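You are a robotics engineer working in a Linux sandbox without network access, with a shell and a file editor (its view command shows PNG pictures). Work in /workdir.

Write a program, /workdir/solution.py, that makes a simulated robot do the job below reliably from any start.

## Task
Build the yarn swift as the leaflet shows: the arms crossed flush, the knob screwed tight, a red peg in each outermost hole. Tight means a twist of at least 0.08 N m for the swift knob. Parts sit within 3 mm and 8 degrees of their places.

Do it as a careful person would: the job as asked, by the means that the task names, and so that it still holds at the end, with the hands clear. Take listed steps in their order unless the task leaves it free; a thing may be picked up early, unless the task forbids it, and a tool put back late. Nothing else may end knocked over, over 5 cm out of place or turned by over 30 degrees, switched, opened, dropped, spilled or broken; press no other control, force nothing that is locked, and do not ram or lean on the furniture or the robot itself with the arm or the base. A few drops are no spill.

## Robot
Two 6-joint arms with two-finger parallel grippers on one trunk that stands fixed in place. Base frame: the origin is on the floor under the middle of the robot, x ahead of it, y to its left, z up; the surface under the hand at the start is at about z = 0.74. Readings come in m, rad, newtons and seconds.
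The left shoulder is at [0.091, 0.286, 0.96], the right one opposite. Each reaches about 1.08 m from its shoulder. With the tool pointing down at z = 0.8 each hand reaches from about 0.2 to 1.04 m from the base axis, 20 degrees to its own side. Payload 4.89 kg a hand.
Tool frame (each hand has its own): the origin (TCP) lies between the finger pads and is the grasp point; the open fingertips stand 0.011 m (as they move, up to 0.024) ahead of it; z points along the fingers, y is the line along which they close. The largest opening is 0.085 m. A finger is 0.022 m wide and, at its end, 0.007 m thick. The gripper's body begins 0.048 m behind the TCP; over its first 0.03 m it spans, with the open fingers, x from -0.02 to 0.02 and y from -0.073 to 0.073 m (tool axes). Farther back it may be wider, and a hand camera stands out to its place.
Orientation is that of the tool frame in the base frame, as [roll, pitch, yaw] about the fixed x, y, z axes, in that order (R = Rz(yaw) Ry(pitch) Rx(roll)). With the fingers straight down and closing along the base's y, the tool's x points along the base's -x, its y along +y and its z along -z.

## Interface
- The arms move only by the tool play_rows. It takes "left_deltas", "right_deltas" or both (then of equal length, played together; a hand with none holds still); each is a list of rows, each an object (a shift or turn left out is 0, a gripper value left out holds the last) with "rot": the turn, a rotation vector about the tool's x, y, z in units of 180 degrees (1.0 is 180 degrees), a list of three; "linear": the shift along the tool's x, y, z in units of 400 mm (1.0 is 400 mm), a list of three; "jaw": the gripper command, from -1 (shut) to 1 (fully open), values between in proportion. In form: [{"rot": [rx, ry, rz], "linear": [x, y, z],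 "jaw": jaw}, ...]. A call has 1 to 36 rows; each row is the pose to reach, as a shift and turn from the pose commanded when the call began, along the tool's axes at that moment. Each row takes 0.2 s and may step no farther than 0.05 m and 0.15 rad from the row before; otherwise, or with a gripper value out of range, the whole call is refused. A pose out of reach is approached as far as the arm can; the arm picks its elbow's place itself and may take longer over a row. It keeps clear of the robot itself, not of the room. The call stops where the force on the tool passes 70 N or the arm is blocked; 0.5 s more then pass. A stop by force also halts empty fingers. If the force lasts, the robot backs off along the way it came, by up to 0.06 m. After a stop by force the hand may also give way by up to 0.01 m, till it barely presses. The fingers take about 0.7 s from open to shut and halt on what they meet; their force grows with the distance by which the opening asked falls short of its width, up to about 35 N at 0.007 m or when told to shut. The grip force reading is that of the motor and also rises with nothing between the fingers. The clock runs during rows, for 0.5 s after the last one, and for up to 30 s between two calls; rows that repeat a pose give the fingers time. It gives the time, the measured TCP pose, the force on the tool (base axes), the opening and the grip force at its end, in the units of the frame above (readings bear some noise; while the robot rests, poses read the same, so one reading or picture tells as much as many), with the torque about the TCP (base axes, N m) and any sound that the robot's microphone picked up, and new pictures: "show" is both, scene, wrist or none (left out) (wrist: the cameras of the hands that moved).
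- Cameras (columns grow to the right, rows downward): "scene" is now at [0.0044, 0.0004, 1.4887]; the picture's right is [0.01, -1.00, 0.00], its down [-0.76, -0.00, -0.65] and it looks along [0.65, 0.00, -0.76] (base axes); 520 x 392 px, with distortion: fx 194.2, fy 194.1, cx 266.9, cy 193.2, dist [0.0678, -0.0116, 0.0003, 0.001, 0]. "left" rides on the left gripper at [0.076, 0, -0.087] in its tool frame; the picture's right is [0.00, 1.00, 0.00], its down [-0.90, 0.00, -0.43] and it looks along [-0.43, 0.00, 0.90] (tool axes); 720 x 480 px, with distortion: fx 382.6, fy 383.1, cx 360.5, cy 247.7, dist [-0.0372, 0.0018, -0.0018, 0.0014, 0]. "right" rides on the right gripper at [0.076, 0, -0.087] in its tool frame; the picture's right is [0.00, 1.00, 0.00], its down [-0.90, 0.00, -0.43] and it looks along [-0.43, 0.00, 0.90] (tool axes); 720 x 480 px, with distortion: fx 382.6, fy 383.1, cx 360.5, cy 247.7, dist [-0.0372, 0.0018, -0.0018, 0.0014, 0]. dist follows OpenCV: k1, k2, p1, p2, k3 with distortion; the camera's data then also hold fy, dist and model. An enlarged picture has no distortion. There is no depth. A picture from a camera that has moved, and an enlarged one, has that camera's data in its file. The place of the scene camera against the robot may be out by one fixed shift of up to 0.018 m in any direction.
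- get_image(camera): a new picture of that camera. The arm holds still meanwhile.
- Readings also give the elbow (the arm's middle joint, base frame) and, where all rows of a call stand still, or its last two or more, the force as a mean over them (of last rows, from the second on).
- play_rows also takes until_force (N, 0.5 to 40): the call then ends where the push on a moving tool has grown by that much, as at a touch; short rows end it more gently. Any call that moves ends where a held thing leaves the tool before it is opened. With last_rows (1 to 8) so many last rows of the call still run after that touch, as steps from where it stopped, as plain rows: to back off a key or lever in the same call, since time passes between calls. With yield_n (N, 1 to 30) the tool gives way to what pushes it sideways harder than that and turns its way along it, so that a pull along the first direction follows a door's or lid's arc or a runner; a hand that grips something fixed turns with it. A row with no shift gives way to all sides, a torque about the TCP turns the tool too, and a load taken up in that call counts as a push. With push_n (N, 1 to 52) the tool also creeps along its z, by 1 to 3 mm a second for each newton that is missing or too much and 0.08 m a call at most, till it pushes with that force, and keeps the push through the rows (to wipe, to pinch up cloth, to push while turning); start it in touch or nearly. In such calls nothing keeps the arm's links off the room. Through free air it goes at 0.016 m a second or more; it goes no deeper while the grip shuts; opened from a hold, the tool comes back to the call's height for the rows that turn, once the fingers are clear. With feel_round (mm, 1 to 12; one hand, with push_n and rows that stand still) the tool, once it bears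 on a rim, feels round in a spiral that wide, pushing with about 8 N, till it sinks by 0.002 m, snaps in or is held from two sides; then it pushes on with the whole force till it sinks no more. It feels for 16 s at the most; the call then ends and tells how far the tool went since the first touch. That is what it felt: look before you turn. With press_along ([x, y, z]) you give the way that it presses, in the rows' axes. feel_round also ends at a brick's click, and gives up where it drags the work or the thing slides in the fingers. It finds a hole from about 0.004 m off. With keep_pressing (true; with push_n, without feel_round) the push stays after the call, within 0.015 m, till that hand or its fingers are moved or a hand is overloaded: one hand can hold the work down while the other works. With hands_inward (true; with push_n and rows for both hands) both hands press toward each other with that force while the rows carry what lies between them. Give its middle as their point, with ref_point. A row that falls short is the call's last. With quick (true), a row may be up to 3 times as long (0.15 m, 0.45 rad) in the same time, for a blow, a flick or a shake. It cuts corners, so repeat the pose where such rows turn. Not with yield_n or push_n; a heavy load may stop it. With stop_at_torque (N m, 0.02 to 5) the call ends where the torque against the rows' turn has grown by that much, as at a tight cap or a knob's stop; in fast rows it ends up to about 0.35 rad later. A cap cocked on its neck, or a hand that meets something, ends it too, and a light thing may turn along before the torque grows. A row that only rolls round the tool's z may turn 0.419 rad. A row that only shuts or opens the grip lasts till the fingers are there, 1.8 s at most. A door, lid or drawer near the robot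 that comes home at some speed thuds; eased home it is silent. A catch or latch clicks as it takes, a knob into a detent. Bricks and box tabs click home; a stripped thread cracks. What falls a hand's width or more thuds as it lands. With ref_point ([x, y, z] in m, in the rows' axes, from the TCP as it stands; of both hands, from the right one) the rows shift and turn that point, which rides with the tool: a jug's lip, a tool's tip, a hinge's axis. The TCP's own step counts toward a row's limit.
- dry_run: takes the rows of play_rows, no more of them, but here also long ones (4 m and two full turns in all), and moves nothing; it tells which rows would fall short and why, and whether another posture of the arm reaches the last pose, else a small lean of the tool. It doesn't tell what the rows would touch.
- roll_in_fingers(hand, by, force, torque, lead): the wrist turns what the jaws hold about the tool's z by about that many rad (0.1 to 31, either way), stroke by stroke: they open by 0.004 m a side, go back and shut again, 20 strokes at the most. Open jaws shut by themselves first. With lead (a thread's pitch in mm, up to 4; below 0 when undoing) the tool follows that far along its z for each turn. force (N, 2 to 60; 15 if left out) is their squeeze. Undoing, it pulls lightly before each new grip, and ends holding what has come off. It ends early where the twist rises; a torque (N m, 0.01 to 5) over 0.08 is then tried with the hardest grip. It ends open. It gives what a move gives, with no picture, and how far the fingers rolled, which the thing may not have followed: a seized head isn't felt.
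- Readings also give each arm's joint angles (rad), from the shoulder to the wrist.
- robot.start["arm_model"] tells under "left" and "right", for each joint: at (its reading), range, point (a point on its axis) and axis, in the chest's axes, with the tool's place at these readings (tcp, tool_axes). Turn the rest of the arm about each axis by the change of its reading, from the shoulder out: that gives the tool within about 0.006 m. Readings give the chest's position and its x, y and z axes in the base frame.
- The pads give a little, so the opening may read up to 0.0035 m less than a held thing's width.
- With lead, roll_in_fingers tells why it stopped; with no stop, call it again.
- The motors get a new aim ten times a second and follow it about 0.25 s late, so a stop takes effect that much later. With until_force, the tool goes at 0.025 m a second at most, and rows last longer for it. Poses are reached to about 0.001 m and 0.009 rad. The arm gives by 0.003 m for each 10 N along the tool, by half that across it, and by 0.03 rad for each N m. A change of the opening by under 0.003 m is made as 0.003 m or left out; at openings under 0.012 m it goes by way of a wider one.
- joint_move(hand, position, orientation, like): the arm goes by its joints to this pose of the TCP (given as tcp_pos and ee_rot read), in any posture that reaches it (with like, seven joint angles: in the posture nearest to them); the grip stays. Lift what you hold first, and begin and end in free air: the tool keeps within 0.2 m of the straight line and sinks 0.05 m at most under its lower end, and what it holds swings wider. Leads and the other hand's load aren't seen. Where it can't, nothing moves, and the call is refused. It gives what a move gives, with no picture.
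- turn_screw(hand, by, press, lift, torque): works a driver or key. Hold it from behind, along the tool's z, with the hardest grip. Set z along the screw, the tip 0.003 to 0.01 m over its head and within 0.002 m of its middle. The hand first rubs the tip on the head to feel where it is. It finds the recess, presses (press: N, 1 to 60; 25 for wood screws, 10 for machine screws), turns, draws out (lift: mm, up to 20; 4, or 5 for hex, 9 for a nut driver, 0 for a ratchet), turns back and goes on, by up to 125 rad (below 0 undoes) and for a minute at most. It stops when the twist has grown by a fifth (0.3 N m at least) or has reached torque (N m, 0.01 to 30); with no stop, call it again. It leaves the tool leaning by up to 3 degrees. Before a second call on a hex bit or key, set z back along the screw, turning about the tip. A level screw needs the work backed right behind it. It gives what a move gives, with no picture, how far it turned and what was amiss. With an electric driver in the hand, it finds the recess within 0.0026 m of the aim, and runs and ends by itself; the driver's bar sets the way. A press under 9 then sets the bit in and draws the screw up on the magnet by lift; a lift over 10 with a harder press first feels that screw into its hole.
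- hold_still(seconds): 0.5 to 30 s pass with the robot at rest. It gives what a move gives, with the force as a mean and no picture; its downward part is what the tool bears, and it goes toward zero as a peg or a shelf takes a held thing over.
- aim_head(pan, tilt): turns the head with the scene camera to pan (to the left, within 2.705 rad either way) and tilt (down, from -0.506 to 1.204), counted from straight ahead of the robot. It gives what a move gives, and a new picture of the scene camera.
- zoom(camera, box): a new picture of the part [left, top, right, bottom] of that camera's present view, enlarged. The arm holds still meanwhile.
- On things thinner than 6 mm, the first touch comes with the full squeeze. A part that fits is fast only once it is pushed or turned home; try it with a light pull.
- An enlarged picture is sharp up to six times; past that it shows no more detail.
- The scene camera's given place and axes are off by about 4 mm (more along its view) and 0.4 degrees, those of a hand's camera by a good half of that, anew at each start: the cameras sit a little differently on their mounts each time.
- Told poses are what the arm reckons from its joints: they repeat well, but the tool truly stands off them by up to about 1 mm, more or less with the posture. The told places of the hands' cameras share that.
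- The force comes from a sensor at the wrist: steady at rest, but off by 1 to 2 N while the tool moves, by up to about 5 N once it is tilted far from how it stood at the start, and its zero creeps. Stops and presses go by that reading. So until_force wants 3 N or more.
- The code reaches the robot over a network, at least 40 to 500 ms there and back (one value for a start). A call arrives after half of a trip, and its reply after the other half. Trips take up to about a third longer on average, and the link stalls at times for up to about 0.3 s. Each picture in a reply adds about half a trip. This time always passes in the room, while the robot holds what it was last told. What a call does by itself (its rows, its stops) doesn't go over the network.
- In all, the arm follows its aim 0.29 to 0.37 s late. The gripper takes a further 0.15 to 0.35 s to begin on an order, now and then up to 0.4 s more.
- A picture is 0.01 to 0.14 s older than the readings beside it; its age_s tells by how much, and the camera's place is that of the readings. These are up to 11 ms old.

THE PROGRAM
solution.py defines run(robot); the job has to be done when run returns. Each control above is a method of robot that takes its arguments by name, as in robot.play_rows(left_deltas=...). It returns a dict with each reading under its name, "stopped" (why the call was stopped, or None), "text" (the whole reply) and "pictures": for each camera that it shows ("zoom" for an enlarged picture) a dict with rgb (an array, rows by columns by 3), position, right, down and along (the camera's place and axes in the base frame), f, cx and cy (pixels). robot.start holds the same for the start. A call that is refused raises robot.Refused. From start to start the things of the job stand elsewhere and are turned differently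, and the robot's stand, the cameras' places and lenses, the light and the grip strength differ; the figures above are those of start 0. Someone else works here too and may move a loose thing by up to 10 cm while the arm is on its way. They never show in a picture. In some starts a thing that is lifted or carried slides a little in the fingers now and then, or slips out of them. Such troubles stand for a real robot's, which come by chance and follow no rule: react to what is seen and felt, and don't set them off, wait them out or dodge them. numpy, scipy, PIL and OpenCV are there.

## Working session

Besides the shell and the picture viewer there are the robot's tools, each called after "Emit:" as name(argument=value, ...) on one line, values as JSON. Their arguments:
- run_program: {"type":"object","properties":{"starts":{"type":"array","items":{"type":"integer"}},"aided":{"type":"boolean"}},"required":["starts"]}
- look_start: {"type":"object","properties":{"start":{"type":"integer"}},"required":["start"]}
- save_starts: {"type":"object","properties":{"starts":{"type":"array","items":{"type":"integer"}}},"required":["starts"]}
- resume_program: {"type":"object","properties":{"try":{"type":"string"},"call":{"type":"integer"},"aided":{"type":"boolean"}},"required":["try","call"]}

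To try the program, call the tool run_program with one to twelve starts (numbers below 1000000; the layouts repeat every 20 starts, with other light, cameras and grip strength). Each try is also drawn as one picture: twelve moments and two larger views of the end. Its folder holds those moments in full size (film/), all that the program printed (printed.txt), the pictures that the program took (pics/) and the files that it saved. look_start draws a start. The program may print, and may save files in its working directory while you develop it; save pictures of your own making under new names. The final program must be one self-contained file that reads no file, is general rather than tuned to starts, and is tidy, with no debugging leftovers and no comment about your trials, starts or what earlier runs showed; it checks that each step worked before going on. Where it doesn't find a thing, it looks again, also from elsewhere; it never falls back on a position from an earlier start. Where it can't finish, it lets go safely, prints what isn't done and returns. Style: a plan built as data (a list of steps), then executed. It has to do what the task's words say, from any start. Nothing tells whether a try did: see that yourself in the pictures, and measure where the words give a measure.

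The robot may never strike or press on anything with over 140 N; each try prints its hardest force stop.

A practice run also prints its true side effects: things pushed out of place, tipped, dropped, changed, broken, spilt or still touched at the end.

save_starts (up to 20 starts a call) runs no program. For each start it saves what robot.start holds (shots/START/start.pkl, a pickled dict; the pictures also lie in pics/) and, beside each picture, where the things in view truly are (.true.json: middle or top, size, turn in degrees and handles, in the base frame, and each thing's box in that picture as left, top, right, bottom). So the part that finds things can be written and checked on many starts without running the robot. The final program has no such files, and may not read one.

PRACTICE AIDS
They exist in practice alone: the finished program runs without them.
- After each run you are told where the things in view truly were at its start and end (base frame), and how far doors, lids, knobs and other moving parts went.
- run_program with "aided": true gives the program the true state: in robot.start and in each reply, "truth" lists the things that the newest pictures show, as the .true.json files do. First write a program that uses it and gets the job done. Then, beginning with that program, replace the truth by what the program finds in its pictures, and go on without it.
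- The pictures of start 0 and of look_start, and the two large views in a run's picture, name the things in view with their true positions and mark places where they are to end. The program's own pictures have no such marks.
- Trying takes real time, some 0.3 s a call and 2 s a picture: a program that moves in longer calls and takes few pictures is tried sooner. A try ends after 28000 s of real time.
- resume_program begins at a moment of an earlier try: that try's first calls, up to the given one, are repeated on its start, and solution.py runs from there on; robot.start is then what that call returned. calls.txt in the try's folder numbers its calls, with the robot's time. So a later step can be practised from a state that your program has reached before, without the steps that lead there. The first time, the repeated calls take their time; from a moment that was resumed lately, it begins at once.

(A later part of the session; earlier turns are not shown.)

```bash
cd /workdir && cat src/c_view.py src/d_chart.py
```

```text
# ---------------------------------------------------------------- pictures and edge fits

@dataclass
class Fit:
    """A shape's pose as found in a picture, and the share of its edges that were seen there."""
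    pose: np.ndarray
    support: float
    points: np.ndarray = ()
    pixels: np.ndarray = None
    normals: np.ndarray = None


class View:
    """A picture with its camera; mount is the correction (shift, turn) of the camera's told pose."""

    def __init__(self, picture, mount=np.zeros(6), screens=()):
        self.rgb = picture["rgb"]
        axes = Rotation.from_matrix(np.column_stack([picture[k] for k in ("right", "down", "along")]))
        self.told = pose(picture["position"], axes.as_matrix())
        self.focal = np.array([picture["f"], picture.get("fy", picture["f"])])
        self.centre = np.array([picture["cx"], picture["cy"]])
        self.size = np.array(self.rgb.shape[1::-1])
        self.distortion = picture.get("dist")
        self.screens, self.blurred = list(screens), {}
        self.correct(mount)

    def correct(self, mount):
        self.camera = self.told @ pose(mount[:3], turn(mount[3:]))
        self.eye = self.camera[:3, 3]

    def project(self, points):
        local = (points - self.eye) @ self.camera[:3, :3]
        flat = np.clip(local[..., :2] / np.maximum(local[..., 2:], 1e-3), -2, 2)
        if self.distortion is not None:
            k1, k2, p1, p2, k3 = self.distortion
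            x, y = flat[..., 0], flat[..., 1]
            r2 = x * x + y * y
            gain = 1 + r2 * (k1 + r2 * (k2 + r2 * k3))
            flat = np.stack([x * gain + 2 * p1 * x * y + p2 * (r2 + 2 * x * x),
                             y * gain + 2 * p2 * x * y + p1 * (r2 + 2 * y * y)], -1)
        return flat * self.focal + self.centre

    def within(self, pixels, margin=1):
        return ((pixels >= margin) & (pixels <= self.size - 1 - margin)).all(-1)

    def shows(self, points):
        """Which points are in the picture and behind none of the screens (boxes in the way)."""
        shown = self.within(self.project(points), 3)
        for screen in self.screens:
            shown[shown] = ~screen.hides(points[shown], self.eye)
        return shown

    @staticmethod
    def sample(pixels, image):
        pixels = pixels.astype(np.float32)
        return cv2.remap(image, pixels[..., 0], pixels[..., 1], cv2.INTER_LINEAR, borderMode=cv2.BORDER_REPLICATE)

    def pixels_per_metre(self, point):
        return self.focal[0] / np.linalg.norm(point - self.eye)

    def box_round(self, point, radius):
        """The part of the picture to enlarge, to see everything within radius of point."""
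        half = self.size / self.size[1] * radius * self.pixels_per_metre(point)
        half = np.clip(half, self.size / 12, self.size / 2)
        middle = np.clip(self.project(point), half, self.size - half)
        return [int(round(v)) for v in (*(middle - half), *(middle + half))]

    def edges(self, shape, place):
        """The shape's edge points in sight (its own axes), their pixels and their normals there."""
        points, tangents = shape.outline(apply(inverse(place), self.eye))
        world = apply(place, points)
        pixels = self.project(world)
        along = self.project(apply(place, points + 1e-4 * tangents)) - pixels
        normals = unit(along[:, ::-1] * (1, -1))
        shown = self.shows(world)
        return points[shown], pixels[shown], normals[shown]

    def smoothed(self, blur, contrast=False):
        key = round(blur, 1 if blur < 2 else 0), contrast
        if key not in self.blurred:
            image = cv2.GaussianBlur(self.rgb.astype(np.float32), (0, 0), key[0])
            self.blurred[key] = colour_contrast(image) if contrast else image
        return self.blurred[key]

    def scores(self, shape, places, grain):
        """How well the shape's edges show at each of many places that are about grain apart."""
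        middle = places[len(places) // 2]
        points, _, normals = self.edges(shape, middle)
        if len(points) < 12:
            return np.zeros(len(places))
        points, normals = (a[::len(a) // 150 + 1] for a in (points, normals))
        blur = max(1.2, 0.4 * grain * self.pixels_per_metre(apply(middle, points.mean(0))))
        image = self.smoothed(blur, contrast=True)
        pixels = self.project(np.einsum("kij,nj->kni", places[:, :3, :3], points) + places[:, None, :3, 3])
        across = [self.sample(pixels + k * blur * normals, image) for k in (-3, -1, 1, 3)]
        sharp = 1.5 * (across[2] - across[1]) - 0.5 * (across[3] - across[0])
        strength = np.linalg.norm(sharp, axis=-1) * self.within(pixels)
        return (strength / (strength + 0.1)).mean(1)

    def match(self, shape, place, reach):
        """The sharpest edge within reach (pixels) of each of the shape's edge points."""
        points, pixels, normals = self.edges(shape, place)
        if len(points) < 12:
            return Fit(place, 0.0)
        steps = np.arange(-reach - 1.5, reach + 1.6, 0.5)
        colours = self.sample(pixels[:, None] + steps[:, None] * normals[:, None], self.smoothed(1.2))
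        change = np.linalg.norm(colours[:, 4:] - colours[:, :-4], axis=-1)
        contrast = colour_contrast(colours)
        contrast = np.linalg.norm(contrast[:, 4:] - contrast[:, :-4], axis=-1)[:, 1:-1]
        before, here, after = change[:, :-2], change[:, 1:-1], change[:, 2:]
        peak = (here >= before) & (here > after) & (here > 2.5)
        steps = steps[3:-3]
        best = np.argmax(peak * contrast * (1 - 0.5 * (steps / reach) ** 2), axis=1)
        pick = np.arange(len(points)), best
        bend = np.maximum(2 * here[pick] - before[pick] - after[pick], 1e-6)
        offset = steps[best] + 0.25 * (after[pick] - before[pick]) / bend
        found = peak[pick] & (contrast[pick] > 0.04)
        tolerance = max(1.2, 0.0003 * self.pixels_per_metre(apply(place, points.mean(0))))
        support = np.mean(found & (np.abs(offset) < tolerance))
        return Fit(place, support, points[found], (pixels + offset[:, None] * normals)[found], normals[found])

    def errors(self, seen, place, scale):
        """Weighted distances from the edges seen to those of the shape at place."""
        misfit = ((self.project(apply(place, seen.points)) - seen.pixels) * seen.normals).sum(1)
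        return softened(misfit, scale) * 6 / np.sqrt(len(misfit))


def search(views, shape, places, grain):
    """The place, out of many about grain apart, where the shape's edges show best."""
    places = np.array(places)
    scores = np.mean([view.scores(shape, places, grain) for view in views], axis=0)
    return Fit(places[np.argmax(scores) if scores.any() else len(places) // 2], scores.max())


def refine(views, shape, place, play, prior=None, axes=None, reach=0.0015):
    """Fits a shape to its edges in the views; play is how far it may shift along and turn about axes from prior."""
    prior = place if prior is None else prior
    axes = prior[:3, :3] if axes is None else axes
    play = np.array(play, float)
    free = play > 0
    start = np.r_[axes.T @ (place[:3, 3] - prior[:3, 3]), axes.T @ prior[:3, :3] @ turn_between(prior, place)]
    values = start[free] / play[free]

    def placed(scaled):
        change = start.copy()
        change[free] = scaled * play[free]
        return pose(prior[:3, 3] + axes @ change[:3], turn(axes @ change[3:]) @ prior[:3, :3])

    def errors(scaled):
        return np.concatenate([view.errors(seen, placed(scaled), span / 4) for view, seen, span in sights] + [scaled])

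    for share in (1, 0.6, 0.35, 0.25):
        spans = [max(3, round(share * reach * view.pixels_per_metre(place[:3, 3]))) for view in views]
        sights = [(view, view.match(shape, place, span), span) for view, span in zip(views, spans)]
        sights = [sight for sight in sights if len(sight[1].points) >= 12]
        if not sights:
            return Fit(place, 0.0)
        values = least_squares(errors, values, max_nfev=30).x
        place = placed(values)
    return Fit(place, np.mean([view.match(shape, place, max(4, span)).support for view, span in zip(views, spans)]))


def softened(errors, scale):
    """Residuals whose squares grow only slowly beyond scale, so that stray edges count little."""
    return np.sign(errors) * scale * np.sqrt(np.log1p((errors / scale) ** 2))


def colour_contrast(rgb):
    """Brightness, redness and yellowness on log scales; shade changes mostly the first."""
    red, green, blue = np.moveaxis(np.log(rgb.astype(np.float32) + 8), -1, 0)
    return np.stack([0.6 * green, 1.6 * (red - green), 1.6 * (green - blue)], -1)


def nearby(place, axes, ranges, grain, tilts=(0.0,)):
    """Poses on a grid round place: shifted along axes within ranges, tilted about the second axis."""
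    steps = [np.arange(-round(r / grain), round(r / grain) + 1) * grain for r in ranges]
    shifts = np.stack(np.meshgrid(*steps), -1).reshape(-1, 3) @ axes.T
    places = np.tile(place, (len(tilts), len(shifts), 1, 1))
    places[..., :3, 3] += shifts
    places[..., :3, :3] = np.array([turn(t * axes[:, 1]) @ place[:3, :3] for t in tilts])[:, None]
    return places.reshape(-1, 4, 4)


# ---------------------------------------------------------------- the table seen from above

@dataclass
class Stamp:
    """How a thing shows on the chart: a disc, or a bar if it has a length, and its least score."""
    colour: str
    height: float
    width: float
    length: float = 0.0
    least: float = 0.65
    open_behind: bool = False
    angles: tuple = (0.0, np.pi)

    def masks(self, angle, cell):
        """The cells that the thing covers, and a band round it where its colour should end."""
        count = int((max(self.length, self.width) / 2 + 0.035) / cell)
        x, y = np.mgrid[-count:count + 1, -count:count + 1] * cell
        along, across = x * np.cos(angle) + y * np.sin(angle), y * np.cos(angle) - x * np.sin(angle)
        if self.length:
            beyond = np.maximum(np.abs(along) - self.length / 2, np.abs(across) - self.width / 2)
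        else:
            beyond = np.hypot(x, y) - self.width / 2
        behind = self.open_behind & (across < -self.width / 2)
        masks = beyond < 0, (beyond > 0.004) & (beyond < 0.018) & ~behind
        return [(mask / mask.sum()).astype(np.float32) for mask in masks]


def rising(values, low, high):
    return np.clip((values - low) / (high - low), 0, 1)


class Chart:
    """Pictures laid onto level planes over the table, with colours told against the table's own."""
    cell = 0.003

    def __init__(self, views, low, high):
        self.views = views
        self.xs, self.ys = (np.arange(low[k], high[k], self.cell) for k in (0, 1))
        self.places = np.stack(np.meshgrid(self.xs, self.ys, indexing="ij"), -1)
        tones, known = self.tones(0.0)
        middle = known & (np.abs(self.places - (0.6, 0)) < (0.35, 0.55)).all(-1)
        self.table = self.table_tone(tones[middle if middle.any() else known])
        tones -= self.table
        bare = known & (np.abs(tones[..., 1:]) < 0.07).all(-1) & (tones[..., 0] < 0.35)
        light, share = (ndimage.gaussian_filter(a, 0.03 / self.cell) for a in (tones[..., 0] * bare, 1.0 * bare))
        self.light = light / (share + 0.01)

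    @staticmethod
    def table_tone(tones):
        """The commonest colour."""
        tone = np.median(tones, axis=0)
        for _ in range(3):
            off = np.abs(tones[:, 1:] - tone[1:]).sum(1)
            tone = np.median(tones[off <= np.median(off)], axis=0)
        return tone

    def tones(self, height):
        """Brightness, redness and yellowness (log scales) of the plane that high over the table."""
        points = np.dstack([self.places, np.full(self.places.shape[:2], TABLE + height)])
        total, count = np.zeros(points.shape), np.zeros(points.shape[:2])
        for view in self.views:
            shown = view.shows(view.eye + (points - view.eye) / (1 - height / (view.eye[2] - TABLE)))
            total[shown] += view.sample(view.project(points), view.smoothed(0.8))[shown]
            count += shown
        red, green, blue = np.moveaxis(np.log(total / np.maximum(count, 1)[..., None] + 4), -1, 0)
        return np.dstack([green, red - green, green - blue]), count > 0

    def layer(self, colour, height):
        """How much each cell is of that colour, and which cells were seen at all."""
        tones, known = self.tones(height)
        bright, redness, yellowness = np.moveaxis(tones - self.table, -1, 0)
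        bright = bright - self.light
        red, brass = rising(redness - yellowness, 0.35, 0.6), rising(yellowness, 0.45, 0.65)
        timber = rising(redness + yellowness, 0.15, 0.3) * (1 - brass) * (1 - red)
        pale = rising(bright + 3 * (yellowness - redness), -0.35, -0.1)
        layers = {"red": red, "brass": brass * (1 - red), "wood": timber * pale, "dark": timber * (1 - pale),
                  "white": rising(bright, 0.2, 0.4) * (1 - rising(redness + yellowness, 0.25, 0.4))}
        return (layers[colour] * known).astype(np.float32), known.astype(np.float32)

    def find(self, stamp, near=None, within=np.inf, count=1):
        """The best places for a stamp, as (score, pose); a clean match scores about 1."""
        layer, known = self.layer(stamp.colour, stamp.height)
        angles = np.arange(*stamp.angles, min(0.06, 0.014 / stamp.length)) if stamp.length else [0.0]
        scores = []
        for angle in angles:
            inside, band = stamp.masks(angle, self.cell)
            match, seen = (cv2.filter2D(a, -1, mask, borderType=cv2.BORDER_CONSTANT)
                           for a, mask in ((layer, inside - band), (known, inside)))
            scores.append(match + 0.3 * (1 - seen))
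        best, turned = np.max(scores, axis=0), np.argmax(scores, axis=0)
        distance = np.linalg.norm(self.places - near[:2, 3], axis=-1) if near is not None else 0.0
        liking = best - 0.5 * distance - 2.0 * (distance > within)
        found = []
        for _ in range(count):
            cell = np.unravel_index(np.argmax(liking), best.shape)
            place = upright(*self.places[cell], TABLE, angles[turned[cell]])
            found.append((best[cell], place))
            local = np.abs((self.places - place[:2, 3]) @ place[:2, :2])
            liking[(local < (max(stamp.length, stamp.width), stamp.width)).all(-1)] = -2
        return found

    def table_edges(self):
        """The near and far corners of the table, told by the wooden strips along its edges."""
        wood, known = self.layer("wood", 0.0)
        middle = np.abs(self.places - (0.62, -0.05)) < (0.3, 0.55)

        def strip(axis, start, end, otherwise):
            places = (self.xs, self.ys)[axis]
            counted = known * middle[..., 1 - axis]
            share = (wood * counted).sum(1 - axis) / (counted.sum(1 - axis) + 30)
            share *= (places > start) & (places < end)
            if share.max() < 0.3:
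                return otherwise
            return np.median(places[share > 0.8 * share.max()][-6:])

        return (np.array([strip(0, 0, 0.33, self.xs[0]), self.ys[0]]),
                np.array([strip(0, 0.9, 2, self.xs[-1]), strip(1, 0.45, 2, self.ys[-1])]))
```

```bash
cd /workdir && cat src/e_hand.py src/f_bench.py
```

```text
# ---------------------------------------------------------------- the robot's hands

class Link:
    """The robot and its latest readings."""

    def __init__(self, robot):
        self.robot, self.reading = robot, dict(robot.start)

    def call(self, control, **arguments):
        try:
            reply = getattr(self.robot, control)(**arguments)
        except self.robot.Refused as refusal:
            raise Trouble(f"{control} was refused: {refusal}")
        self.reading.update(reply)
        return reply

    def picture(self, camera, box=None):
        if box is None:
            return self.call("get_image", camera=camera)["pictures"][camera]
        return self.call("zoom", camera=camera, box=box)["pictures"]["zoom"]


@dataclass
class Posture:
    """An arm's heading, the tool's twist from it, the reach to spare and the wrist's three joints."""
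    bearing: float
    twist: float
    spare: float
    joints: np.ndarray


class Hand:
    """One arm with its gripper and its camera."""
    widest = 0.085

    def __init__(self, link, side):
        self.link, self.side = link, side
        self.outward = 1 if side == "left" else -1
        start = link.robot.start
        self.shoulder = np.add(start["chest position"], start["arm_model"][side]["point"][0])
        self.parked = downward((0.36, 0.355 * self.outward - 0.025, 1.22), 0.0)
        self.lens = View(start["pictures"][side])
        self.lens_place = inverse(self.pose) @ self.lens.told
        self.mount = np.zeros(6)
        self.load = None

    def reads(self, name):
        return np.array(self.link.reading[f"{self.side}_{name}"], float)

    @property
    def pose(self):
        return pose(self.reads("tcp_pos"), Rotation.from_euler("xyz", self.reads("ee_rot")).as_matrix())

    @property
    def width(self):
        return float(self.reads("width"))

    def posture(self, tool):
        last = apply(tool, (0, 0, -0.242))
        x, y, _ = last - self.shoulder
        span = np.sqrt(max(x * x + y * y - 0.133 ** 2, 0))
        bearing = np.arctan2(y, x) + self.outward * np.arctan2(0.133, span)
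        left = heading(bearing + np.pi / 2)
        ahead = unit(np.cross(tool[:3, 2], left))
        middle = last - 0.1 * ahead
        first = middle + 0.127 * self.outward * left
        twist = np.arctan2(-ahead @ tool[:3, 1], -ahead @ tool[:3, 0])
        spare = min(0.817 - np.linalg.norm(first - self.shoulder), span - 0.15)
        return Posture(bearing, twist, spare, np.array([first, middle, last]))

    def path(self, start, end, pace=0.03):
        """Rows from start to end, eased at both ends; the wrist turns the way that it is free to."""
        yaws = [posture.bearing + posture.twist for posture in map(self.posture, (start, end))]
        leans = [upright(0, 0, 0, -yaw) @ p for yaw, p in zip(yaws, (start, end))]
        shift, spin, lean = end[:3, 3] - start[:3, 3], yaws[1] - yaws[0], turn_between(*leans)
        count = int(max(np.linalg.norm(shift) / pace, (abs(spin) + np.linalg.norm(lean)) / 0.09)) + 1
        shares = np.arange(1, count + 1) / count
        return [pose(start[:3, 3] + s * shift, turn((yaws[0] + s * spin) * UP) @ leans[0][:3, :3] @ turn(s * lean))
                for s in shares * shares * (3 - 2 * shares)]

    def play(self, poses, width=None, **options):
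        """Plays the poses as rows. Tells why the call was stopped, if it was."""
        start = self.pose
        rows = [{"linear": (apply(inverse(start), p[:3, 3]) / 0.4).tolist(),
                 "rot": (turn_between(start, p) / np.pi).tolist()} for p in poses]
        if width is not None:
            rows = [dict(row, jaw=float(np.clip(2 * width / self.widest - 1, -1, 1))) for row in rows]
        stopped = self.link.call("play_rows", **{f"{self.side}_deltas": rows}, **options)["stopped"]
        if self.load and (self.width < 0.4 * self.load.grip.width or "left the tool" in (stopped or "")):
            raise self.release().missed("slipped out of the fingers")
        return stopped

    def move(self, goal, width=None, pace=0.03):
        poses = self.path(self.pose, goal, pace)
        if len(poses) > 30:
            self.move(poses[len(poses) // 2], width, pace)
            return self.move(goal, width, pace)
        stopped = self.play(poses + poses[-1:], width)
        if stopped or np.linalg.norm(self.pose[:3, 3] - goal[:3, 3]) > 0.01:
            raise Trouble(f"the {self.side} hand fell short of its goal ({stopped or 'out of reach'})")

    def settle(self, goal, point):
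        """Goes to goal, and then brings this point of the tool's frame to its place as exactly as it can."""
        self.move(goal, pace=0.015)
        for _ in range(3):
            off = apply(goal, point) - apply(self.pose, point)
            if np.linalg.norm(off * (1, 1, 0.3)) < 0.0004:
                break
            self.move(shifted(self.pose, off))

    def rise(self, by):
        self.move(shifted(self.pose, by * UP), pace=0.015)

    def draw_back(self, by):
        self.move(backed(self.pose, by), pace=0.015)

    def feel(self, shift, force, step):
        """Shifts the tool slowly. Tells whether it was stopped by a touch on the way."""
        start = self.pose
        count = int(np.clip(np.ceil(np.linalg.norm(shift) / step), 1, 35))
        poses = [shifted(start, shift * k / count) for k in range(1, count + 1)]
        return self.play(poses + poses[-1:], until_force=force) is not None

    def feel_down(self, z, force, step):
        return self.feel((z - self.pose[2, 3]) * UP, force, step)

    def set_jaws(self, width):
        self.play([self.pose] * 3, width)

    def release(self):
        """Notes that the hand no longer has its load."""
        thing, self.load = self.load, None
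        thing.ride(None)
        return thing

    def look(self, point=None, radius=None, screens=()):
        """A picture from the hand's camera: all of it, or the part within radius of point."""
        tool, box = self.pose, None
        if point is not None:
            self.lens.told = tool @ self.lens_place
            self.lens.correct(self.mount)
            box = self.lens.box_round(point, radius)
        own = [finger.grown(0.001).at(tool) for finger in fingers(self.width)]
        return View(self.link.picture(self.side, box), self.mount, own + list(screens))


# ---------------------------------------------------------------- what stands on the table

@dataclass
class Grip:
    """Where a part is held: its width and height there, and how far the fingertips reach past that.

    Leans are the angles (degrees) between the tool and the part's axis with which it can be built in.
    """
    width: float
    height: float
    past: float
    leans: tuple = (0, 17, -17)


@dataclass
class Grasp:
    """A tool pose that grips a part as it lies; toil is what it leaves to do before building it in."""
    tool: np.ndarray
    width: float
    usable: bool
    toil: float


class Thing:
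    """A thing with its pose, which rides with its carrier (a thing or a hand) if it has one."""

    def __init__(self, name, shape, colours, stamp=None, grip=None, spins=()):
        self.name, self.shape, self.colours, self.stamp, self.grip = name, shape, colours, stamp, grip
        self.spins = spins
        self.cloud = shape.points()
        self.carrier, self.local = None, None
        self.built = self.lost = self.strayed = self.usable = False
        self.slights = 0

    @property
    def pose(self):
        return self.local if self.carrier is None else self.carrier.pose @ self.local

    @pose.setter
    def pose(self, place):
        self.local = place if self.carrier is None else inverse(self.carrier.pose) @ place

    @property
    def middle(self):
        return apply(self.pose, self.shape.height / 2 * UP)

    @property
    def close_up(self):
        """The radius of a picture in which the thing is measured."""
        return 0.085 if self.shape is FOOT else 0.06 if self.stamp.length else 0.035

    def ride(self, carrier, place=None):
        place = self.pose if place is None else place
        self.carrier = carrier
        self.pose = place

    def is_on(self, carrier):
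        return self.carrier is carrier or (isinstance(self.carrier, Thing) and self.carrier.is_on(carrier))

    def follow(self, found):
        """Takes a place found on a chart, which tells no height and no front from back."""
        yaw = yaw_of(self.pose)
        if self.stamp.length:
            yaw += wrap(yaw_of(found) - yaw, np.pi)
        self.pose = upright(*found[:2, 3], self.pose[2, 3], yaw)

    def missed(self, how):
        """Notes that the thing has to be looked for afresh, and gives the trouble to raise."""
        self.lost = self.strayed = True
        return Trouble(f"the {self.name} {how}")

    def points(self):
        return apply(self.pose, self.cloud)

    def screens(self, margin=0.001):
        return [box.grown(margin).at(self.pose) for box in self.shape.boxes()]

    def holds(self):
        """The frames (y the way of closing) in which the fingers can hold it, with width and toil."""
        grip = self.grip
        if isinstance(self.shape, Slat):
            for offset, spin, roll in product((0.034, -0.034, 0.06, -0.06, 0.1, -0.1), (0, np.pi), (0, 1, -1)):
                across = pose(grip.height * UP, turn((roll * np.pi / 2, 0, 0)))
                frame = across @ upright(0, 0, 0.007 * abs(roll), spin) @ pose((offset, 0, 0))
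                yield frame, Slat.height if roll else Slat.width, 10 * abs(offset - 0.034) + abs(roll)
            return
        if self.carrier and not self.lost:
            spins = np.add.outer((0, np.pi), self.carrier.spins).ravel()
        else:
            spins = np.arctan2(self.pose[2, 1], self.pose[2, 0]) + np.radians(np.arange(0, 360, 15))
        for spin in spins:
            yield upright(0, 0, grip.height, spin), grip.width, 0.0

    def grasps(self):
        """Every way to grip the thing as it lies that keeps the fingertips off what it lies on."""
        floor = max(self.points()[:, 2].min() - 0.0008, TABLE + 0.001)
        leans = {wrap(a + b, 360) for a in (0, 90, 180, 270) for b in (0, 17, -17, 35, -35, 45, -45)}
        for (frame, width, toil), lean in product(self.holds(), sorted(leans)):
            tool = self.pose @ frame @ downward((0, 0, 0), 0.0, np.radians(lean))
            slope, slant, steep = tool[2, 0], abs(tool[2, 1]), -tool[2, 2]
            if steep < np.cos(STEEPEST) or slant > 0.5:
                continue
            room = tool[2, 3] - floor - (width / 2 + 0.016) * slant
            from_corner = np.clip(room / (2 * abs(slope) + 1e-9), 0.004, 0.011)
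            past = min(self.grip.past, (room - from_corner * abs(slope)) / steep)
            if past > 0.0005:
                shift = np.sign(slope) * (0.011 - from_corner), 0, past - finger_reach(width)
                usable = not toil and lean in self.grip.leans
                yield Grasp(tool @ pose(shift), width, usable, toil + 6 * self.left_to_turn(lean))

    def left_to_turn(self, lean):
        """The tilt (rad) that remains when the thing, held with this lean, is turned up as far as can be."""
        if isinstance(self.shape, Slat):
            return 0.0 if abs(lean) <= 45 or lean == -135 else 1.5
        return max(np.radians(abs(lean)) - STEEPEST, 0.0)


class Bench:
    """The things on the table, and the room that they leave for the hands."""

    def __init__(self):
        bar, slat = Stamp("wood", 0.01, 0.03, Slat.length, least=0.6), Grip(Slat.width, 0.008, 0.0045)
        white_disc = Stamp("white", 0.015, 0.038)
        page_edge = Stamp("white", 0.0, 0.03, 0.42, least=0.5, open_behind=True, angles=(0.9, 2.25))
        self.things = {thing.name: thing for thing in [
            Thing("leaflet", LEAFLET, "", page_edge),
            Thing("foot", FOOT, "wood", Stamp("wood", 0.015, 0.15, least=0.55), Grip(0.042, 0.06, 0.01, (0,))),
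            Thing("lower arm", Slat(notch_up=True), "wood", bar, slat),
            Thing("upper arm", Slat(notch_up=False), "wood", bar, slat),
            Thing("rest", REST, "wood, dark", white_disc, spins=(0, -0.2, 0.2)),
            Thing("washer", WASHER, "white", white_disc, Grip(0.038, 0.002, 0.0028)),
            Thing("collar", COLLAR, "brass", Stamp("brass", 0.008, 0.026, least=0.5), Grip(0.026, 0.006, 0.0035)),
            Thing("knob", KNOB, "dark", Stamp("dark", 0.022, 0.034, least=0.68), Grip(0.034, 0.0235, 0.009, (0,))),
            Thing("block", BLOCK, "dark", Stamp("dark", 0.014, 0.052, 0.2, least=0.45), spins=(-0.45, 0.45)),
            *(Thing(f"{ordinal} peg", PEG, "red", Stamp("red", 0.008, 0.016, 0.09),
                    Grip(0.0157, 0.055, 0.0075, (0, 17, -17, -35, -45)))
              for ordinal in ("first", "second", "third", "fourth"))]}
        self.pegs = [thing for thing in self.things.values() if thing.shape is PEG]
        self["washer"].carrier, self["washer"].local = self["rest"], pose((0, 0, 0.013))
        for k, peg in enumerate(self.pegs):
            peg.carrier, peg.local = self["block"], pose((0.05 * k - 0.075, 0, 0.009))
        self.near = self.far = None

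    def __getitem__(self, name):
        return self.things[name]

    def charted(self):
        """The things that stand on the table as they should, and so are known on charts by their stamps."""
        unknown = ["leaflet"] + ["rest"] * (self["washer"].carrier is not self["rest"])
        return [t for t in self.things.values() if not (t.carrier or t.strayed or t.name in unknown)]

    def assembly(self):
        return [t for t in self.things.values() if t.name == "foot" or t.built]

    def known(self, ignore=()):
        return [t for t in self.things.values() if t not in ignore and (t.name == "foot" or not t.lost)]

    def cloud(self, ignore=()):
        return np.vstack([t.points() for t in self.known(ignore)])

    def chart(self, views, near=None, hidden=()):
        """A chart of the table, or of its part near a place, on which the hidden things do not count."""
        for view in views:
            view.screens += [box for t in [self["leaflet"], *hidden] for box in t.screens(0.007)]
        middle, span = ((0, 0), np.inf) if near is None else (np.clip(near[:2, 3], self.near, self.far), 0.36)
        return Chart(views, np.maximum(self.near + 0.015, np.subtract(middle, span)),
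                     np.minimum(self.far - 0.015, np.add(middle, span)))

    def strain(self, hand, tool, width, cloud, load=(), wanted=0.02):
        """How badly the hand, with the boxes of its load, fits in at tool. Nothing is best."""
        posture = hand.posture(tool)
        wrist = [Box(joint - 0.05, joint + 0.05) for joint in posture.joints]
        body = wrist + [box.at(tool) for box in GRIPPER]
        boxes = body + [box.at(tool) for box in fingers(width) + list(load)]
        corners = np.vstack([box.points() for box in boxes])
        close = cloud[((cloud > corners.min(0) - wanted) & (cloud < corners.max(0) + wanted)).all(1)]
        gap = min(box.distance(close) for box in boxes) if len(close) else wanted
        return float(shortfall(gap, wanted, 0.002)
                     + shortfall((self.far + 0.01 - corners[:, :2]).min(), 0.04, -0.01)
                     + shortfall(corners[:8 * len(body), 2].min() - TABLE, 0.02, 0.005)
                     + shortfall(posture.spare, 0.05, 0.005) + shortfall(-abs(posture.twist), -2.2, -2.9))

    def best(self, hand, tools, biases, width, ignore=(), load=(), way=0.0):
        """The least cost among tool poses that are come to from way behind, and the index of its pose."""
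        cloud = self.cloud(ignore)
        biases = np.add(biases, [0.05 * hand.posture(tool).twist ** 2 for tool in tools])
        least, index = np.inf, None
        for k in np.argsort(biases)[:600]:
            if biases[k] >= least:
                break
            poses = [backed(tools[k], back) for back in np.arange(0, way + 0.001, 0.025)]
            poses += [shifted(tools[k], 0.025 * UP)] * (way > 0)
            cost = biases[k] + max(self.strain(hand, p, width, cloud, load) for p in poses)
            if cost < least:
                least, index = cost, k
        return least, index

    def route(self, hand, goal, floor):
        """Waypoints to goal, between which nothing of the hand or its load is lower than floor."""
        start, width, load = hand.pose, hand.width, load_of(hand)
        cloud = self.cloud([t for t in self.things.values() if t.is_on(hand)])
        hang = max(tool[2, 3] - box.at(tool).points()[:, 2].min()
                   for tool in (start, goal) for box in fingers(width) + load)
        options = []
        for detour in (False, True):
            for level in floor + hang + np.array([0, 0.03, 0.06, 0.1, 0.16]):
                a, b = (at_height(p, max(p[2, 3], level)) for p in (start, goal))
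                middle = np.r_[self.near[0] + 0.25, np.clip((a[1, 3] + b[1, 3]) / 2, -0.3, 0.25), max(a[2, 3], level)]
                stops = [a] + [pose(middle, p[:3, :3]) for p in (a, b) if detour] + [b, goal]
                poses = [p for ends in zip(stops, stops[1:-1]) for p in hand.path(*ends)]
                strains = [self.strain(hand, p, width, cloud, load, wanted=0.03) for p in poses]
                options.append((max(strains) + np.mean(strains) + 0.3 * detour + level - floor - hang, stops))
                if max(strains) < 0.05:
                    break
            cost, stops = min(options, key=lambda option: option[0])
            if cost < 0.5:
                break
        if cost > FORBIDDEN:
            raise Trouble(f"there is no free way for the {hand.side} hand")
        return [p for before, p in zip([start] + stops, stops) if np.abs(p - before).max() > 1e-3]

    def crowding(self, thing, places):
        """How badly the thing would lie at each of these places, for being gripped there again."""
        axis = np.linspace(thing.cloud.min(0), thing.cloud.max(0), 13)
        points = np.array([apply(place, axis)[:, :2] for place in places])
        gaps = cKDTree(self.cloud([thing])[:, :2]).query(points)[0].min(1)
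        to_edge = np.minimum(points - (self.near[0], -0.6), self.far - points).min((1, 2))
        return 3 * shortfall(gaps, 0.12, 0.015) + shortfall(to_edge, 0.12, 0.03)

    def site_costs(self, sites, yaws, peg_hand):
        """How badly the swift fits at each site, with its lower arm at each yaw."""
        def outline(*names, above=0.0):
            points = np.vstack([[9, 9, 9]] + [self[n].points() for n in names if not self[n].built])
            cells = np.unique(np.round(points[points[:, 2] >= above, :2] / 0.008), axis=0)
            return cells * 0.008 - sites[:, None]

        def to_arm(offsets, yaw):
            local = np.abs(offsets @ turn(yaw * UP)[:2, :2]) - (Slat.length / 2, Slat.width / 2)
            return np.linalg.norm(np.maximum(local, 0), axis=-1).min(1)

        others = outline(*(name for name in self.things if name != "foot"))
        to_disc = np.minimum(np.linalg.norm(others, axis=-1).min(1), sites[:, 0] - self.near[0]) - FOOT.radius
        tall = [(outline("leaflet", above=0.8), 0.07, 0.02), (outline(*(p.name for p in self.pegs)), 0.06, 0.015),
                (outline("collar", "knob"), 0.06, 0.0)]
        upper = outline("upper arm")
        costs = np.zeros((len(sites), len(yaws)))
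        for k, yaw in enumerate(yaws):
            for offsets, wanted, least in tall:
                gap = np.minimum(to_arm(offsets, yaw), to_arm(offsets, yaw + np.pi / 2))
                costs[:, k] += shortfall(gap - 0.001, wanted, least)
            costs[:, k] += shortfall(to_arm(upper, yaw), 0.04, 0.01)
            holes = sites[:, None] + [Slat.holes[-1] * heading(yaw + n * np.pi / 2)[:2] for n in range(4)]
            reach = np.linalg.norm(holes - peg_hand.shoulder[:2], axis=-1)
            costs[:, k] += shortfall(-reach.max(1), -0.85, -0.9) + shortfall(reach.min(1), 0.35, 0.25)
            costs[:, k] += shortfall(self.far[1] - holes[..., 1].max(1), 0.22, 0.17)
        return costs, shortfall(to_disc, 0.035, 0.015)


def load_of(hand):
    """The boxes of what the hand holds, in the tool's frame."""
    return [box.at(hand.load.local) for box in hand.load.shape.boxes()] if hand.load else []
```

```bash
cd /workdir && cat src/g_mover.py src/h_finder.py
```

```text
# ---------------------------------------------------------------- getting about

class Mover:
    """Takes the hands about over the table, one at a time."""

    def __init__(self, robot):
        self.link = Link(robot)
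        self.hands = {side: Hand(self.link, side) for side in ("left", "right")}
        self.bench = Bench()

    def travel(self, hand, goal, width=None, floor=OVER_ALL):
        """Takes the hand to goal by a free way, once the other hand is parked."""
        self.park(self.other(hand))
        for stop in self.bench.route(hand, goal, floor):
            hand.move(stop, width, pace=0.02 if hand.load else 0.03)

    def park(self, hand):
        if np.abs(hand.pose - hand.parked).max() < 0.02:
            return
        stops = [hand.parked] if self.bench.near is None else self.bench.route(hand, hand.parked, OVER_ALL)
        for stop in stops:
            hand.move(stop)

    def choose(self, hand, tools, biases, purpose, **options):
        """The best of these tool poses."""
        cost, index = self.bench.best(hand, tools, biases, **options)
        if cost > FORBIDDEN:
            raise Trouble(f"the {hand.side} hand has no room to {purpose}")
        return tools[index]

    def other(self, hand):
        return self.hands["left" if hand.side == "right" else "right"]

    def hand_for(self, *places):
        """The hand that has these places within the easiest reach."""
        return min(self.hands.values(), key=lambda hand: sum(
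            np.linalg.norm(place[:2, 3] - hand.shoulder[:2]) ** 4 for place in places))


# ---------------------------------------------------------------- finding things

def measure(view, shape, place, play, slack, reach=0.0015):
    """A shape's exact pose in a picture; it is first looked for within slack of place, on its level."""
    grain = max(0.0008, slack / 12)
    place = search([view], shape, nearby(place, np.eye(3), (slack, slack, 0), grain), grain).pose
    return refine([view], shape, place, play, axes=np.eye(3), reach=reach)


def triangulated(sights, stamp):
    """The middle and, for a bar, the direction of what was charted from two sides."""
    weights, eyes, normals = [0.01 * np.outer(UP, UP)], [TABLE * UP + stamp.height * UP], [0.05 * UP]
    for view, place in sights:
        ray = unit(place[:3, 3] + stamp.height * UP - view.eye)
        normal = unit(np.cross(ray, place[:3, 0]))
        across = np.eye(3) - np.outer(ray, ray)
        weights.append(np.outer(normal, normal) + 0.05 * across if stamp.length else across)
        eyes.append(view.eye)
        normals.append(normal)
    middle = np.linalg.solve(sum(weights), sum(w @ eye for w, eye in zip(weights, eyes)))
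    return middle, np.linalg.svd(np.array(normals))[2][-1]


def attitudes(shape, along):
    """The rotations in which a part may have come to lie, and how far its charted middle may be off."""
    if isinstance(shape, Slat):
        flat = pointing(along) @ turn((0, -np.pi / 2, 0))
        return [flat @ turn((k * np.pi / 2, 0, 0)) for k in range(4)], (0.03, 0.006, 0.006)
    if shape is PEG:
        return [pointing(axis) for axis in (UP, along, -along)], (0.008, 0.008, 0.016)
    leaning = [heading(a) * np.cos(rise) + UP * np.sin(rise) for a in np.arange(0, 6.2, 0.35) for rise in (0, 0.35, 1.05)]
    return [pointing(axis) for axis in [UP, -UP] + leaning], (0.006, 0.006, 0.006)


def resting_pose(thing, sights):
    """How the thing lies, from pictures taken from two sides and its place on their charts."""
    shape, views = thing.shape, [view for view, _ in sights]
    middle, along = triangulated(sights, thing.stamp)
    rotations, ranges = attitudes(shape, along)
    rough = [search(views, shape, nearby(pose(middle - r[:, 2] * shape.height / 2, r), r, ranges, 0.002), 0.002)
             for r in rotations]
    slat = isinstance(shape, Slat)
    play = (0.004, 0.004, 0.004) + ((0.2, 0.05, 0.05) if slat else (0.2, 0.2, 0))
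    fits = [refine(views, shape, fit.pose, play, reach=0.004)
            for fit in rough[:1] + sorted(rough[1:], key=lambda fit: -fit.support)[:4]]
    fit = max(fits, key=lambda fit: fit.support)
    turned_over = fit.pose @ pose(shape.height * UP, turn((np.pi, 0, 0)))
    if slat:
        notch = shape.part(lambda x: np.abs(x) < 0.016, 0.001)
        fit.pose = max(fit.pose, turned_over, key=lambda p: sum(view.match(notch, p, 4).support for view in views))
    elif shape in (WASHER, COLLAR) and fit.pose[2, 2] < 0:
        fit.pose = turned_over
    if not slat and fit.pose[2, 2] > np.cos(0.08):
        fit.pose = upright(*fit.pose[:3, 3])
    over_table = apply(fit.pose, thing.cloud)[:, 2].min() - TABLE
    return Fit(shifted(fit.pose, -over_table * UP) if over_table < 0.003 else fit.pose, fit.support)


class Finder(Mover):
    """Keeps the bench in step with what the cameras see."""

    def __init__(self, robot):
        super().__init__(robot)
        self.head_shift = None

    def head_view(self, box, screens=()):
        picture = self.link.picture("scene", box)
        shift = 0.0 if self.head_shift is None else self.head_shift
        return View(dict(picture, position=picture["position"] + shift), screens=screens)

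    def head_views(self):
        """Enlarged pictures of the four quarters of the table, and the head camera's whole view."""
        for hand in self.hands.values():
            self.park(hand)
        whole = self.head_view(None)
        screens = [box.grown(0.01).at(hand.pose) for hand in self.hands.values()
                   for box in GRIPPER + fingers(hand.width) + load_of(hand)]
        views = []
        for x, y in product(((0.17, 0.6), (0.55, 1.12)), ((-0.68, 0.05), (-0.01, 0.72))):
            pixels = whole.project(Box((x[0], y[0], TABLE), (x[1], y[1], TABLE)).points())
            box = np.r_[np.maximum(pixels.min(0), 0), np.minimum(pixels.max(0), whole.size)]
            views.append(self.head_view(box.astype(int).tolist(), screens))
        return views, whole

    def survey(self):
        """Finds the table's edges and everything on it."""
        bench = self.bench
        views, whole = self.head_views()
        near, far = Chart(views, (0.12, -0.7), (1.15, 0.78)).table_edges()
        score, place = Chart(views, (0.5, near[1]), far - (0.1, 0.015)).find(bench["leaflet"].stamp)[0]
        if score < bench["leaflet"].stamp.least:
            self.look_elsewhere("the leaflet was not found")
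        bench["leaflet"].pose, bench.near, bench.far = place, near, far
        chart = bench.chart(views)
        found = {t.name: chart.find(t.stamp)[0] for t in bench.charted() if not isinstance(t.shape, Slat)}
        slats = chart.find(bench["lower arm"].stamp, count=2)
        found["upper arm"], found["lower arm"] = sorted(slats, key=lambda slat: self.notch_shows(whole, slat[1]))
        missing = [name for name, (score, _) in found.items() if score < bench[name].stamp.least]
        if missing:
            bench.near = None
            self.look_elsewhere("not found on the table: " + ", ".join(missing))
        for name, (_, place) in found.items():
            bench[name].pose = place

    def look_elsewhere(self, reason):
        """Shifts the head and the parked hands, so that the next survey sees other things."""
        for hand in self.hands.values():
            hand.parked = shifted(hand.parked, (-0.02, 0, 0.03))
        pan = self.link.reading["head pan, tilt"][0]
        self.link.call("aim_head", pan=-0.15 if pan > 0 else 0.15, tilt=0.9)
        raise Trouble(reason)

    def notch_shows(self, whole, place):
        """How much better the arm at place fits with its notch up than with its notch down."""
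        view = self.head_view(whole.box_round(place[:3, 3], 0.2))
        ends = Slat(True, lambda x: np.abs(x) > 0.016)
        place = measure(view, ends, place, (0.005, 0.005, 0.01, 0, 0, 0.03), 0.012, reach=0.005).pose
        up, down = (view.match(Slat(face, lambda x: np.abs(x) < 0.016, 0.001), place, 3) for face in (True, False))
        note("   notch", place[:2, 3], up.support, down.support)
        return up.support - down.support

    def look_down(self, hand, place, height, bias):
        """A picture of a place from a hand over it; bias tells how badly a heading of the hand would do."""
        stands = list(product((0.0, 0.06), (0.03, 0.13, 0.23), map(heading, np.radians(np.arange(0, 360, 30)))))
        tools = [downward((*place[:2, 3], height + up) - back * way, np.arctan2(way[1], way[0])) for up, back, way in stands]
        tool = self.choose(hand, tools, [bias(way) + 3 * up + 8 * back for up, back, way in stands], "look",
                           width=hand.width, ignore=[hand.load], load=load_of(hand))
        self.travel(hand, tool, width=None if hand.load else hand.widest)
        return hand.look(screens=hand.load.screens(0.004) if hand.load else ())

    def take_note(self, chart, near, wanted=None):
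        """Follows the things near a place to where the chart shows them. Tells how far each one seen is off."""
        offsets = {}
        for thing in dict.fromkeys(self.bench.charted() + [wanted] * bool(wanted)):
            if thing is wanted or (apart(thing.pose, near) < 0.3 and thing.name != "foot"):
                score, place = chart.find(thing.stamp, near=thing.pose, within=0.13)[0]
                if score > thing.stamp.least + 0.1 * (thing is not wanted):
                    offsets[thing] = (place[:3, 3] - thing.pose[:3, 3]) * (1, 1, 0)
                    thing.follow(place)
        return offsets

    def spot(self, hand, thing):
        """Looks down on where an upright thing was, and notes where it and its neighbours are now."""
        bench = self.bench
        along = thing.pose[:3, 0] * bool(thing.stamp.length)
        for miss, height in enumerate((0.99, 1.08, 1.02)):
            if miss == 2:
                alike = [t for t in bench.known([thing] + bench.assembly()) if thing.stamp.colour in t.colours]
                score, place = bench.chart(self.head_views()[0], hidden=alike).find(thing.stamp)[0]
                if score < thing.stamp.least:
                    break
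                thing.follow(place)
            view = self.look_down(hand, thing.pose, height, lambda way: (way @ along) ** 2)
            mounted = [t for t in bench.assembly() if t.built and thing.name != "foot"]
            chart = bench.chart([view], thing.pose, mounted)
            offsets = self.take_note(chart, thing.pose, thing)
            if thing in offsets:
                self.align_head(offsets)
                return view, chart
        return None, None

    def align_head(self, offsets):
        """The first look from a hand tells by how much the head camera's charts are shifted."""
        bench = self.bench
        if self.head_shift is None:
            self.head_shift = shift = np.clip(np.median(list(offsets.values()), axis=0), -0.02, 0.02)
            note("   head shift", shift * 1000, len(offsets))
            bench.near, bench.far = bench.near + shift[:2], bench.far + shift[:2]
            for thing in bench.charted() + [bench["leaflet"]]:
                if thing not in offsets:
                    thing.pose = shifted(thing.pose, shift)

    def find_swift(self, hand):
        """Finds the foot and how the arms on it are turned; gives the picture in which it did."""
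        foot = self.bench["foot"]
        foot.pose = upright(*foot.pose[:2, 3], TABLE, yaw_of(foot.pose))
        view, _ = self.spot(hand, foot)
        fit = view and measure(view, DISC, foot.pose, (0.005, 0.005, 0.008, 0, 0, 0), 0.015, reach=0.003)
        if not fit or fit.support < 0.4:
            raise foot.missed("is not to be seen")
        foot.follow(fit.pose)
        if self.bench["lower arm"].built:
            self.find_cross(view, np.pi / 4 if self.bench["upper arm"].built else np.pi / 2)
        foot.lost = False
        return view

    def find_cross(self, view, within):
        """Notes how far the arms have spun on the spindle."""
        lower = self.bench["lower arm"]
        ends = lower.shape.part(lambda x: np.abs(x) > 0.016)
        spins = [lower.pose @ upright(0, 0, 0, angle) for angle in np.arange(-within, within, 0.15)]
        steps = [upright(0, 0, 0, angle) for angle in np.arange(-0.08, 0.081, 0.008)]
        rough = max((search([view], ends, spin @ np.array(steps), 0.0015) for spin in spins), key=lambda fit: fit.support)
        fit = refine([view], ends, rough.pose, (0.001, 0.001, 0.001, 0.01, 0.01, 0.02), reach=0.002)
        note("   cross", fit.support, wrap(yaw_of(fit.pose) - yaw_of(lower.pose)))
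        if fit.support < 0.4:
            raise self.bench["foot"].missed("does not show its arms as it should")
        lower.pose = lower.pose @ upright(0, 0, 0, wrap(yaw_of(fit.pose) - yaw_of(lower.pose)))

    def find(self, hand, thing):
        """Makes sure where a part lies before the hand goes for it."""
        if thing.name == "foot":
            self.find_swift(hand)
        elif not thing.strayed:
            view, chart = self.spot(hand, thing.carrier or thing)
            if view is None:
                thing.missed("is not where it was")
            elif thing.name == "washer":
                bar = chart.find(Stamp("wood", 0.013, 0.018, 0.06), near=thing.pose, within=0.005)[0][1]
                thing.carrier.pose = upright(*thing.carrier.pose[:3, 3], yaw_of(bar))
            elif isinstance(thing.shape, Slat):
                thing.pose = measure(view, thing.shape, thing.pose, (0.005, 0.005, 0, 0, 0, 0.03), 0.01, 0.005).pose
        if thing.lost:
            self.locate(thing)

    def locate(self, thing):
        """Finds a part that has fallen or strayed, however it lies."""
        for guess in self.guesses(thing):
            sights = self.sights(thing, guess)
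            if len(sights) == 2:
                fit = resting_pose(thing, sights)
                print("   located", thing.name, fit.support, fit.pose[:3, 3], fit.pose[:3, 2])
                if fit.support > 0.5:
                    thing.ride(None, fit.pose)
                    thing.lost = False
                    return
        raise Trouble(f"the {thing.name} is nowhere to be seen")

    def alike(self, thing):
        return [t for t in self.bench.known([thing]) if thing.stamp.colour in t.colours]

    def guesses(self, thing):
        """Places to look: where the thing was last, where the head camera sees its like, and all over."""
        yield thing.pose
        yield self.bench.chart(self.head_views()[0], hidden=self.alike(thing)).find(thing.stamp)[0][1]
        for x, y in product((0.4, 0.7), (-0.35, 0.0, 0.35)):
            yield upright(x, y, TABLE)

    def sights(self, thing, guess):
        """Up to two enlarged pictures of the thing from different sides, each with its place on their chart."""
        bench, stamp = self.bench, thing.stamp
        sights, ways, along = [], [], guess[:3, 0] * isinstance(thing.shape, Slat)
        for attempt in range(5):
            if len(sights) == 2 or (attempt == 3 and not sights):
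                break
            hand = self.hand_for(guess) if not sights else hand
            view = self.look_down(hand, guess, 0.97, lambda way: (way @ along) ** 2 + sum(
                2 * max(way @ used + 0.5, 0) ** 2 for used in ways))
            ways.append(-hand.pose[:3, 0])
            if attempt == 0:
                self.take_note(bench.chart([view], guess, [t for t in bench.assembly() if t.built]), guess)
            score, place = bench.chart([view], guess, self.alike(thing)).find(stamp, near=guess)[0]
            note("   sight", score, place[:2, 3], apart(place, guess))
            if score > 0.4:
                if apart(place, guess) < 0.12:
                    others = [box for t in bench.known([thing]) for box in t.screens(-0.001)]
                    radius = max(stamp.length, stamp.width) / 2 + 0.02
                    sights.append((hand.look(place[:3, 3] + stamp.height * UP, radius, others), place))
                guess, along = place, place[:3, 0] * bool(stamp.length)
        return sights

    def calibrate(self, side):
        """Finds how the hand's camera sits on its mount, from the foot seen from several sides."""
        hand, foot = self.hands[side], self.bench["foot"]
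        sights = [(self.find_swift(hand), DISC)]
        x, y = foot.pose[:2, 3]
        for yaw in hand.posture(hand.pose).bearing + np.array([-1.3, 0.0, 1.3]):
            self.travel(hand, downward((x, y, 0.92), yaw))
            sights += [(hand.look((x, y, TABLE + 0.02), 0.085), DISC), (hand.look((x, y, 0.847), 0.02), THREAD)]
        values = np.r_[hand.mount, x, y]
        for slack in (0.008, 0.001):
            fits = []
            for view, shape in sights:
                view.correct(values[:6])
                play, reach = (0.003, 0.003, 0.006 * (shape is DISC), 0, 0, 0), 0.003 if shape is DISC else 0.0015
                fit = view.match(shape, measure(view, shape, upright(*values[6:], TABLE), play, slack, reach).pose, 4)
                fits += [(view, fit)] * bool(fit.support > 0.4)

            def errors(v):
                for view, _ in fits:
                    view.correct(v[:6])
                misfits = [view.errors(fit, upright(*v[6:], TABLE), 1.5) for view, fit in fits]
                return np.concatenate(misfits + [v[:3] / 0.004, v[3:6] / 0.005])

            values = least_squares(errors, values, x_scale=0.001).x
        note("   calibration", len(fits), np.sqrt(np.sum(errors(values) ** 2) / 36 / max(len(fits), 1)))
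        if len(fits) < 6 or np.sum(errors(values) ** 2) > 50 * len(fits):
            raise Trouble(f"the {side} camera's pictures of the foot disagree")
        hand.mount = values[:6]
        foot.follow(upright(*values[6:], TABLE))
```

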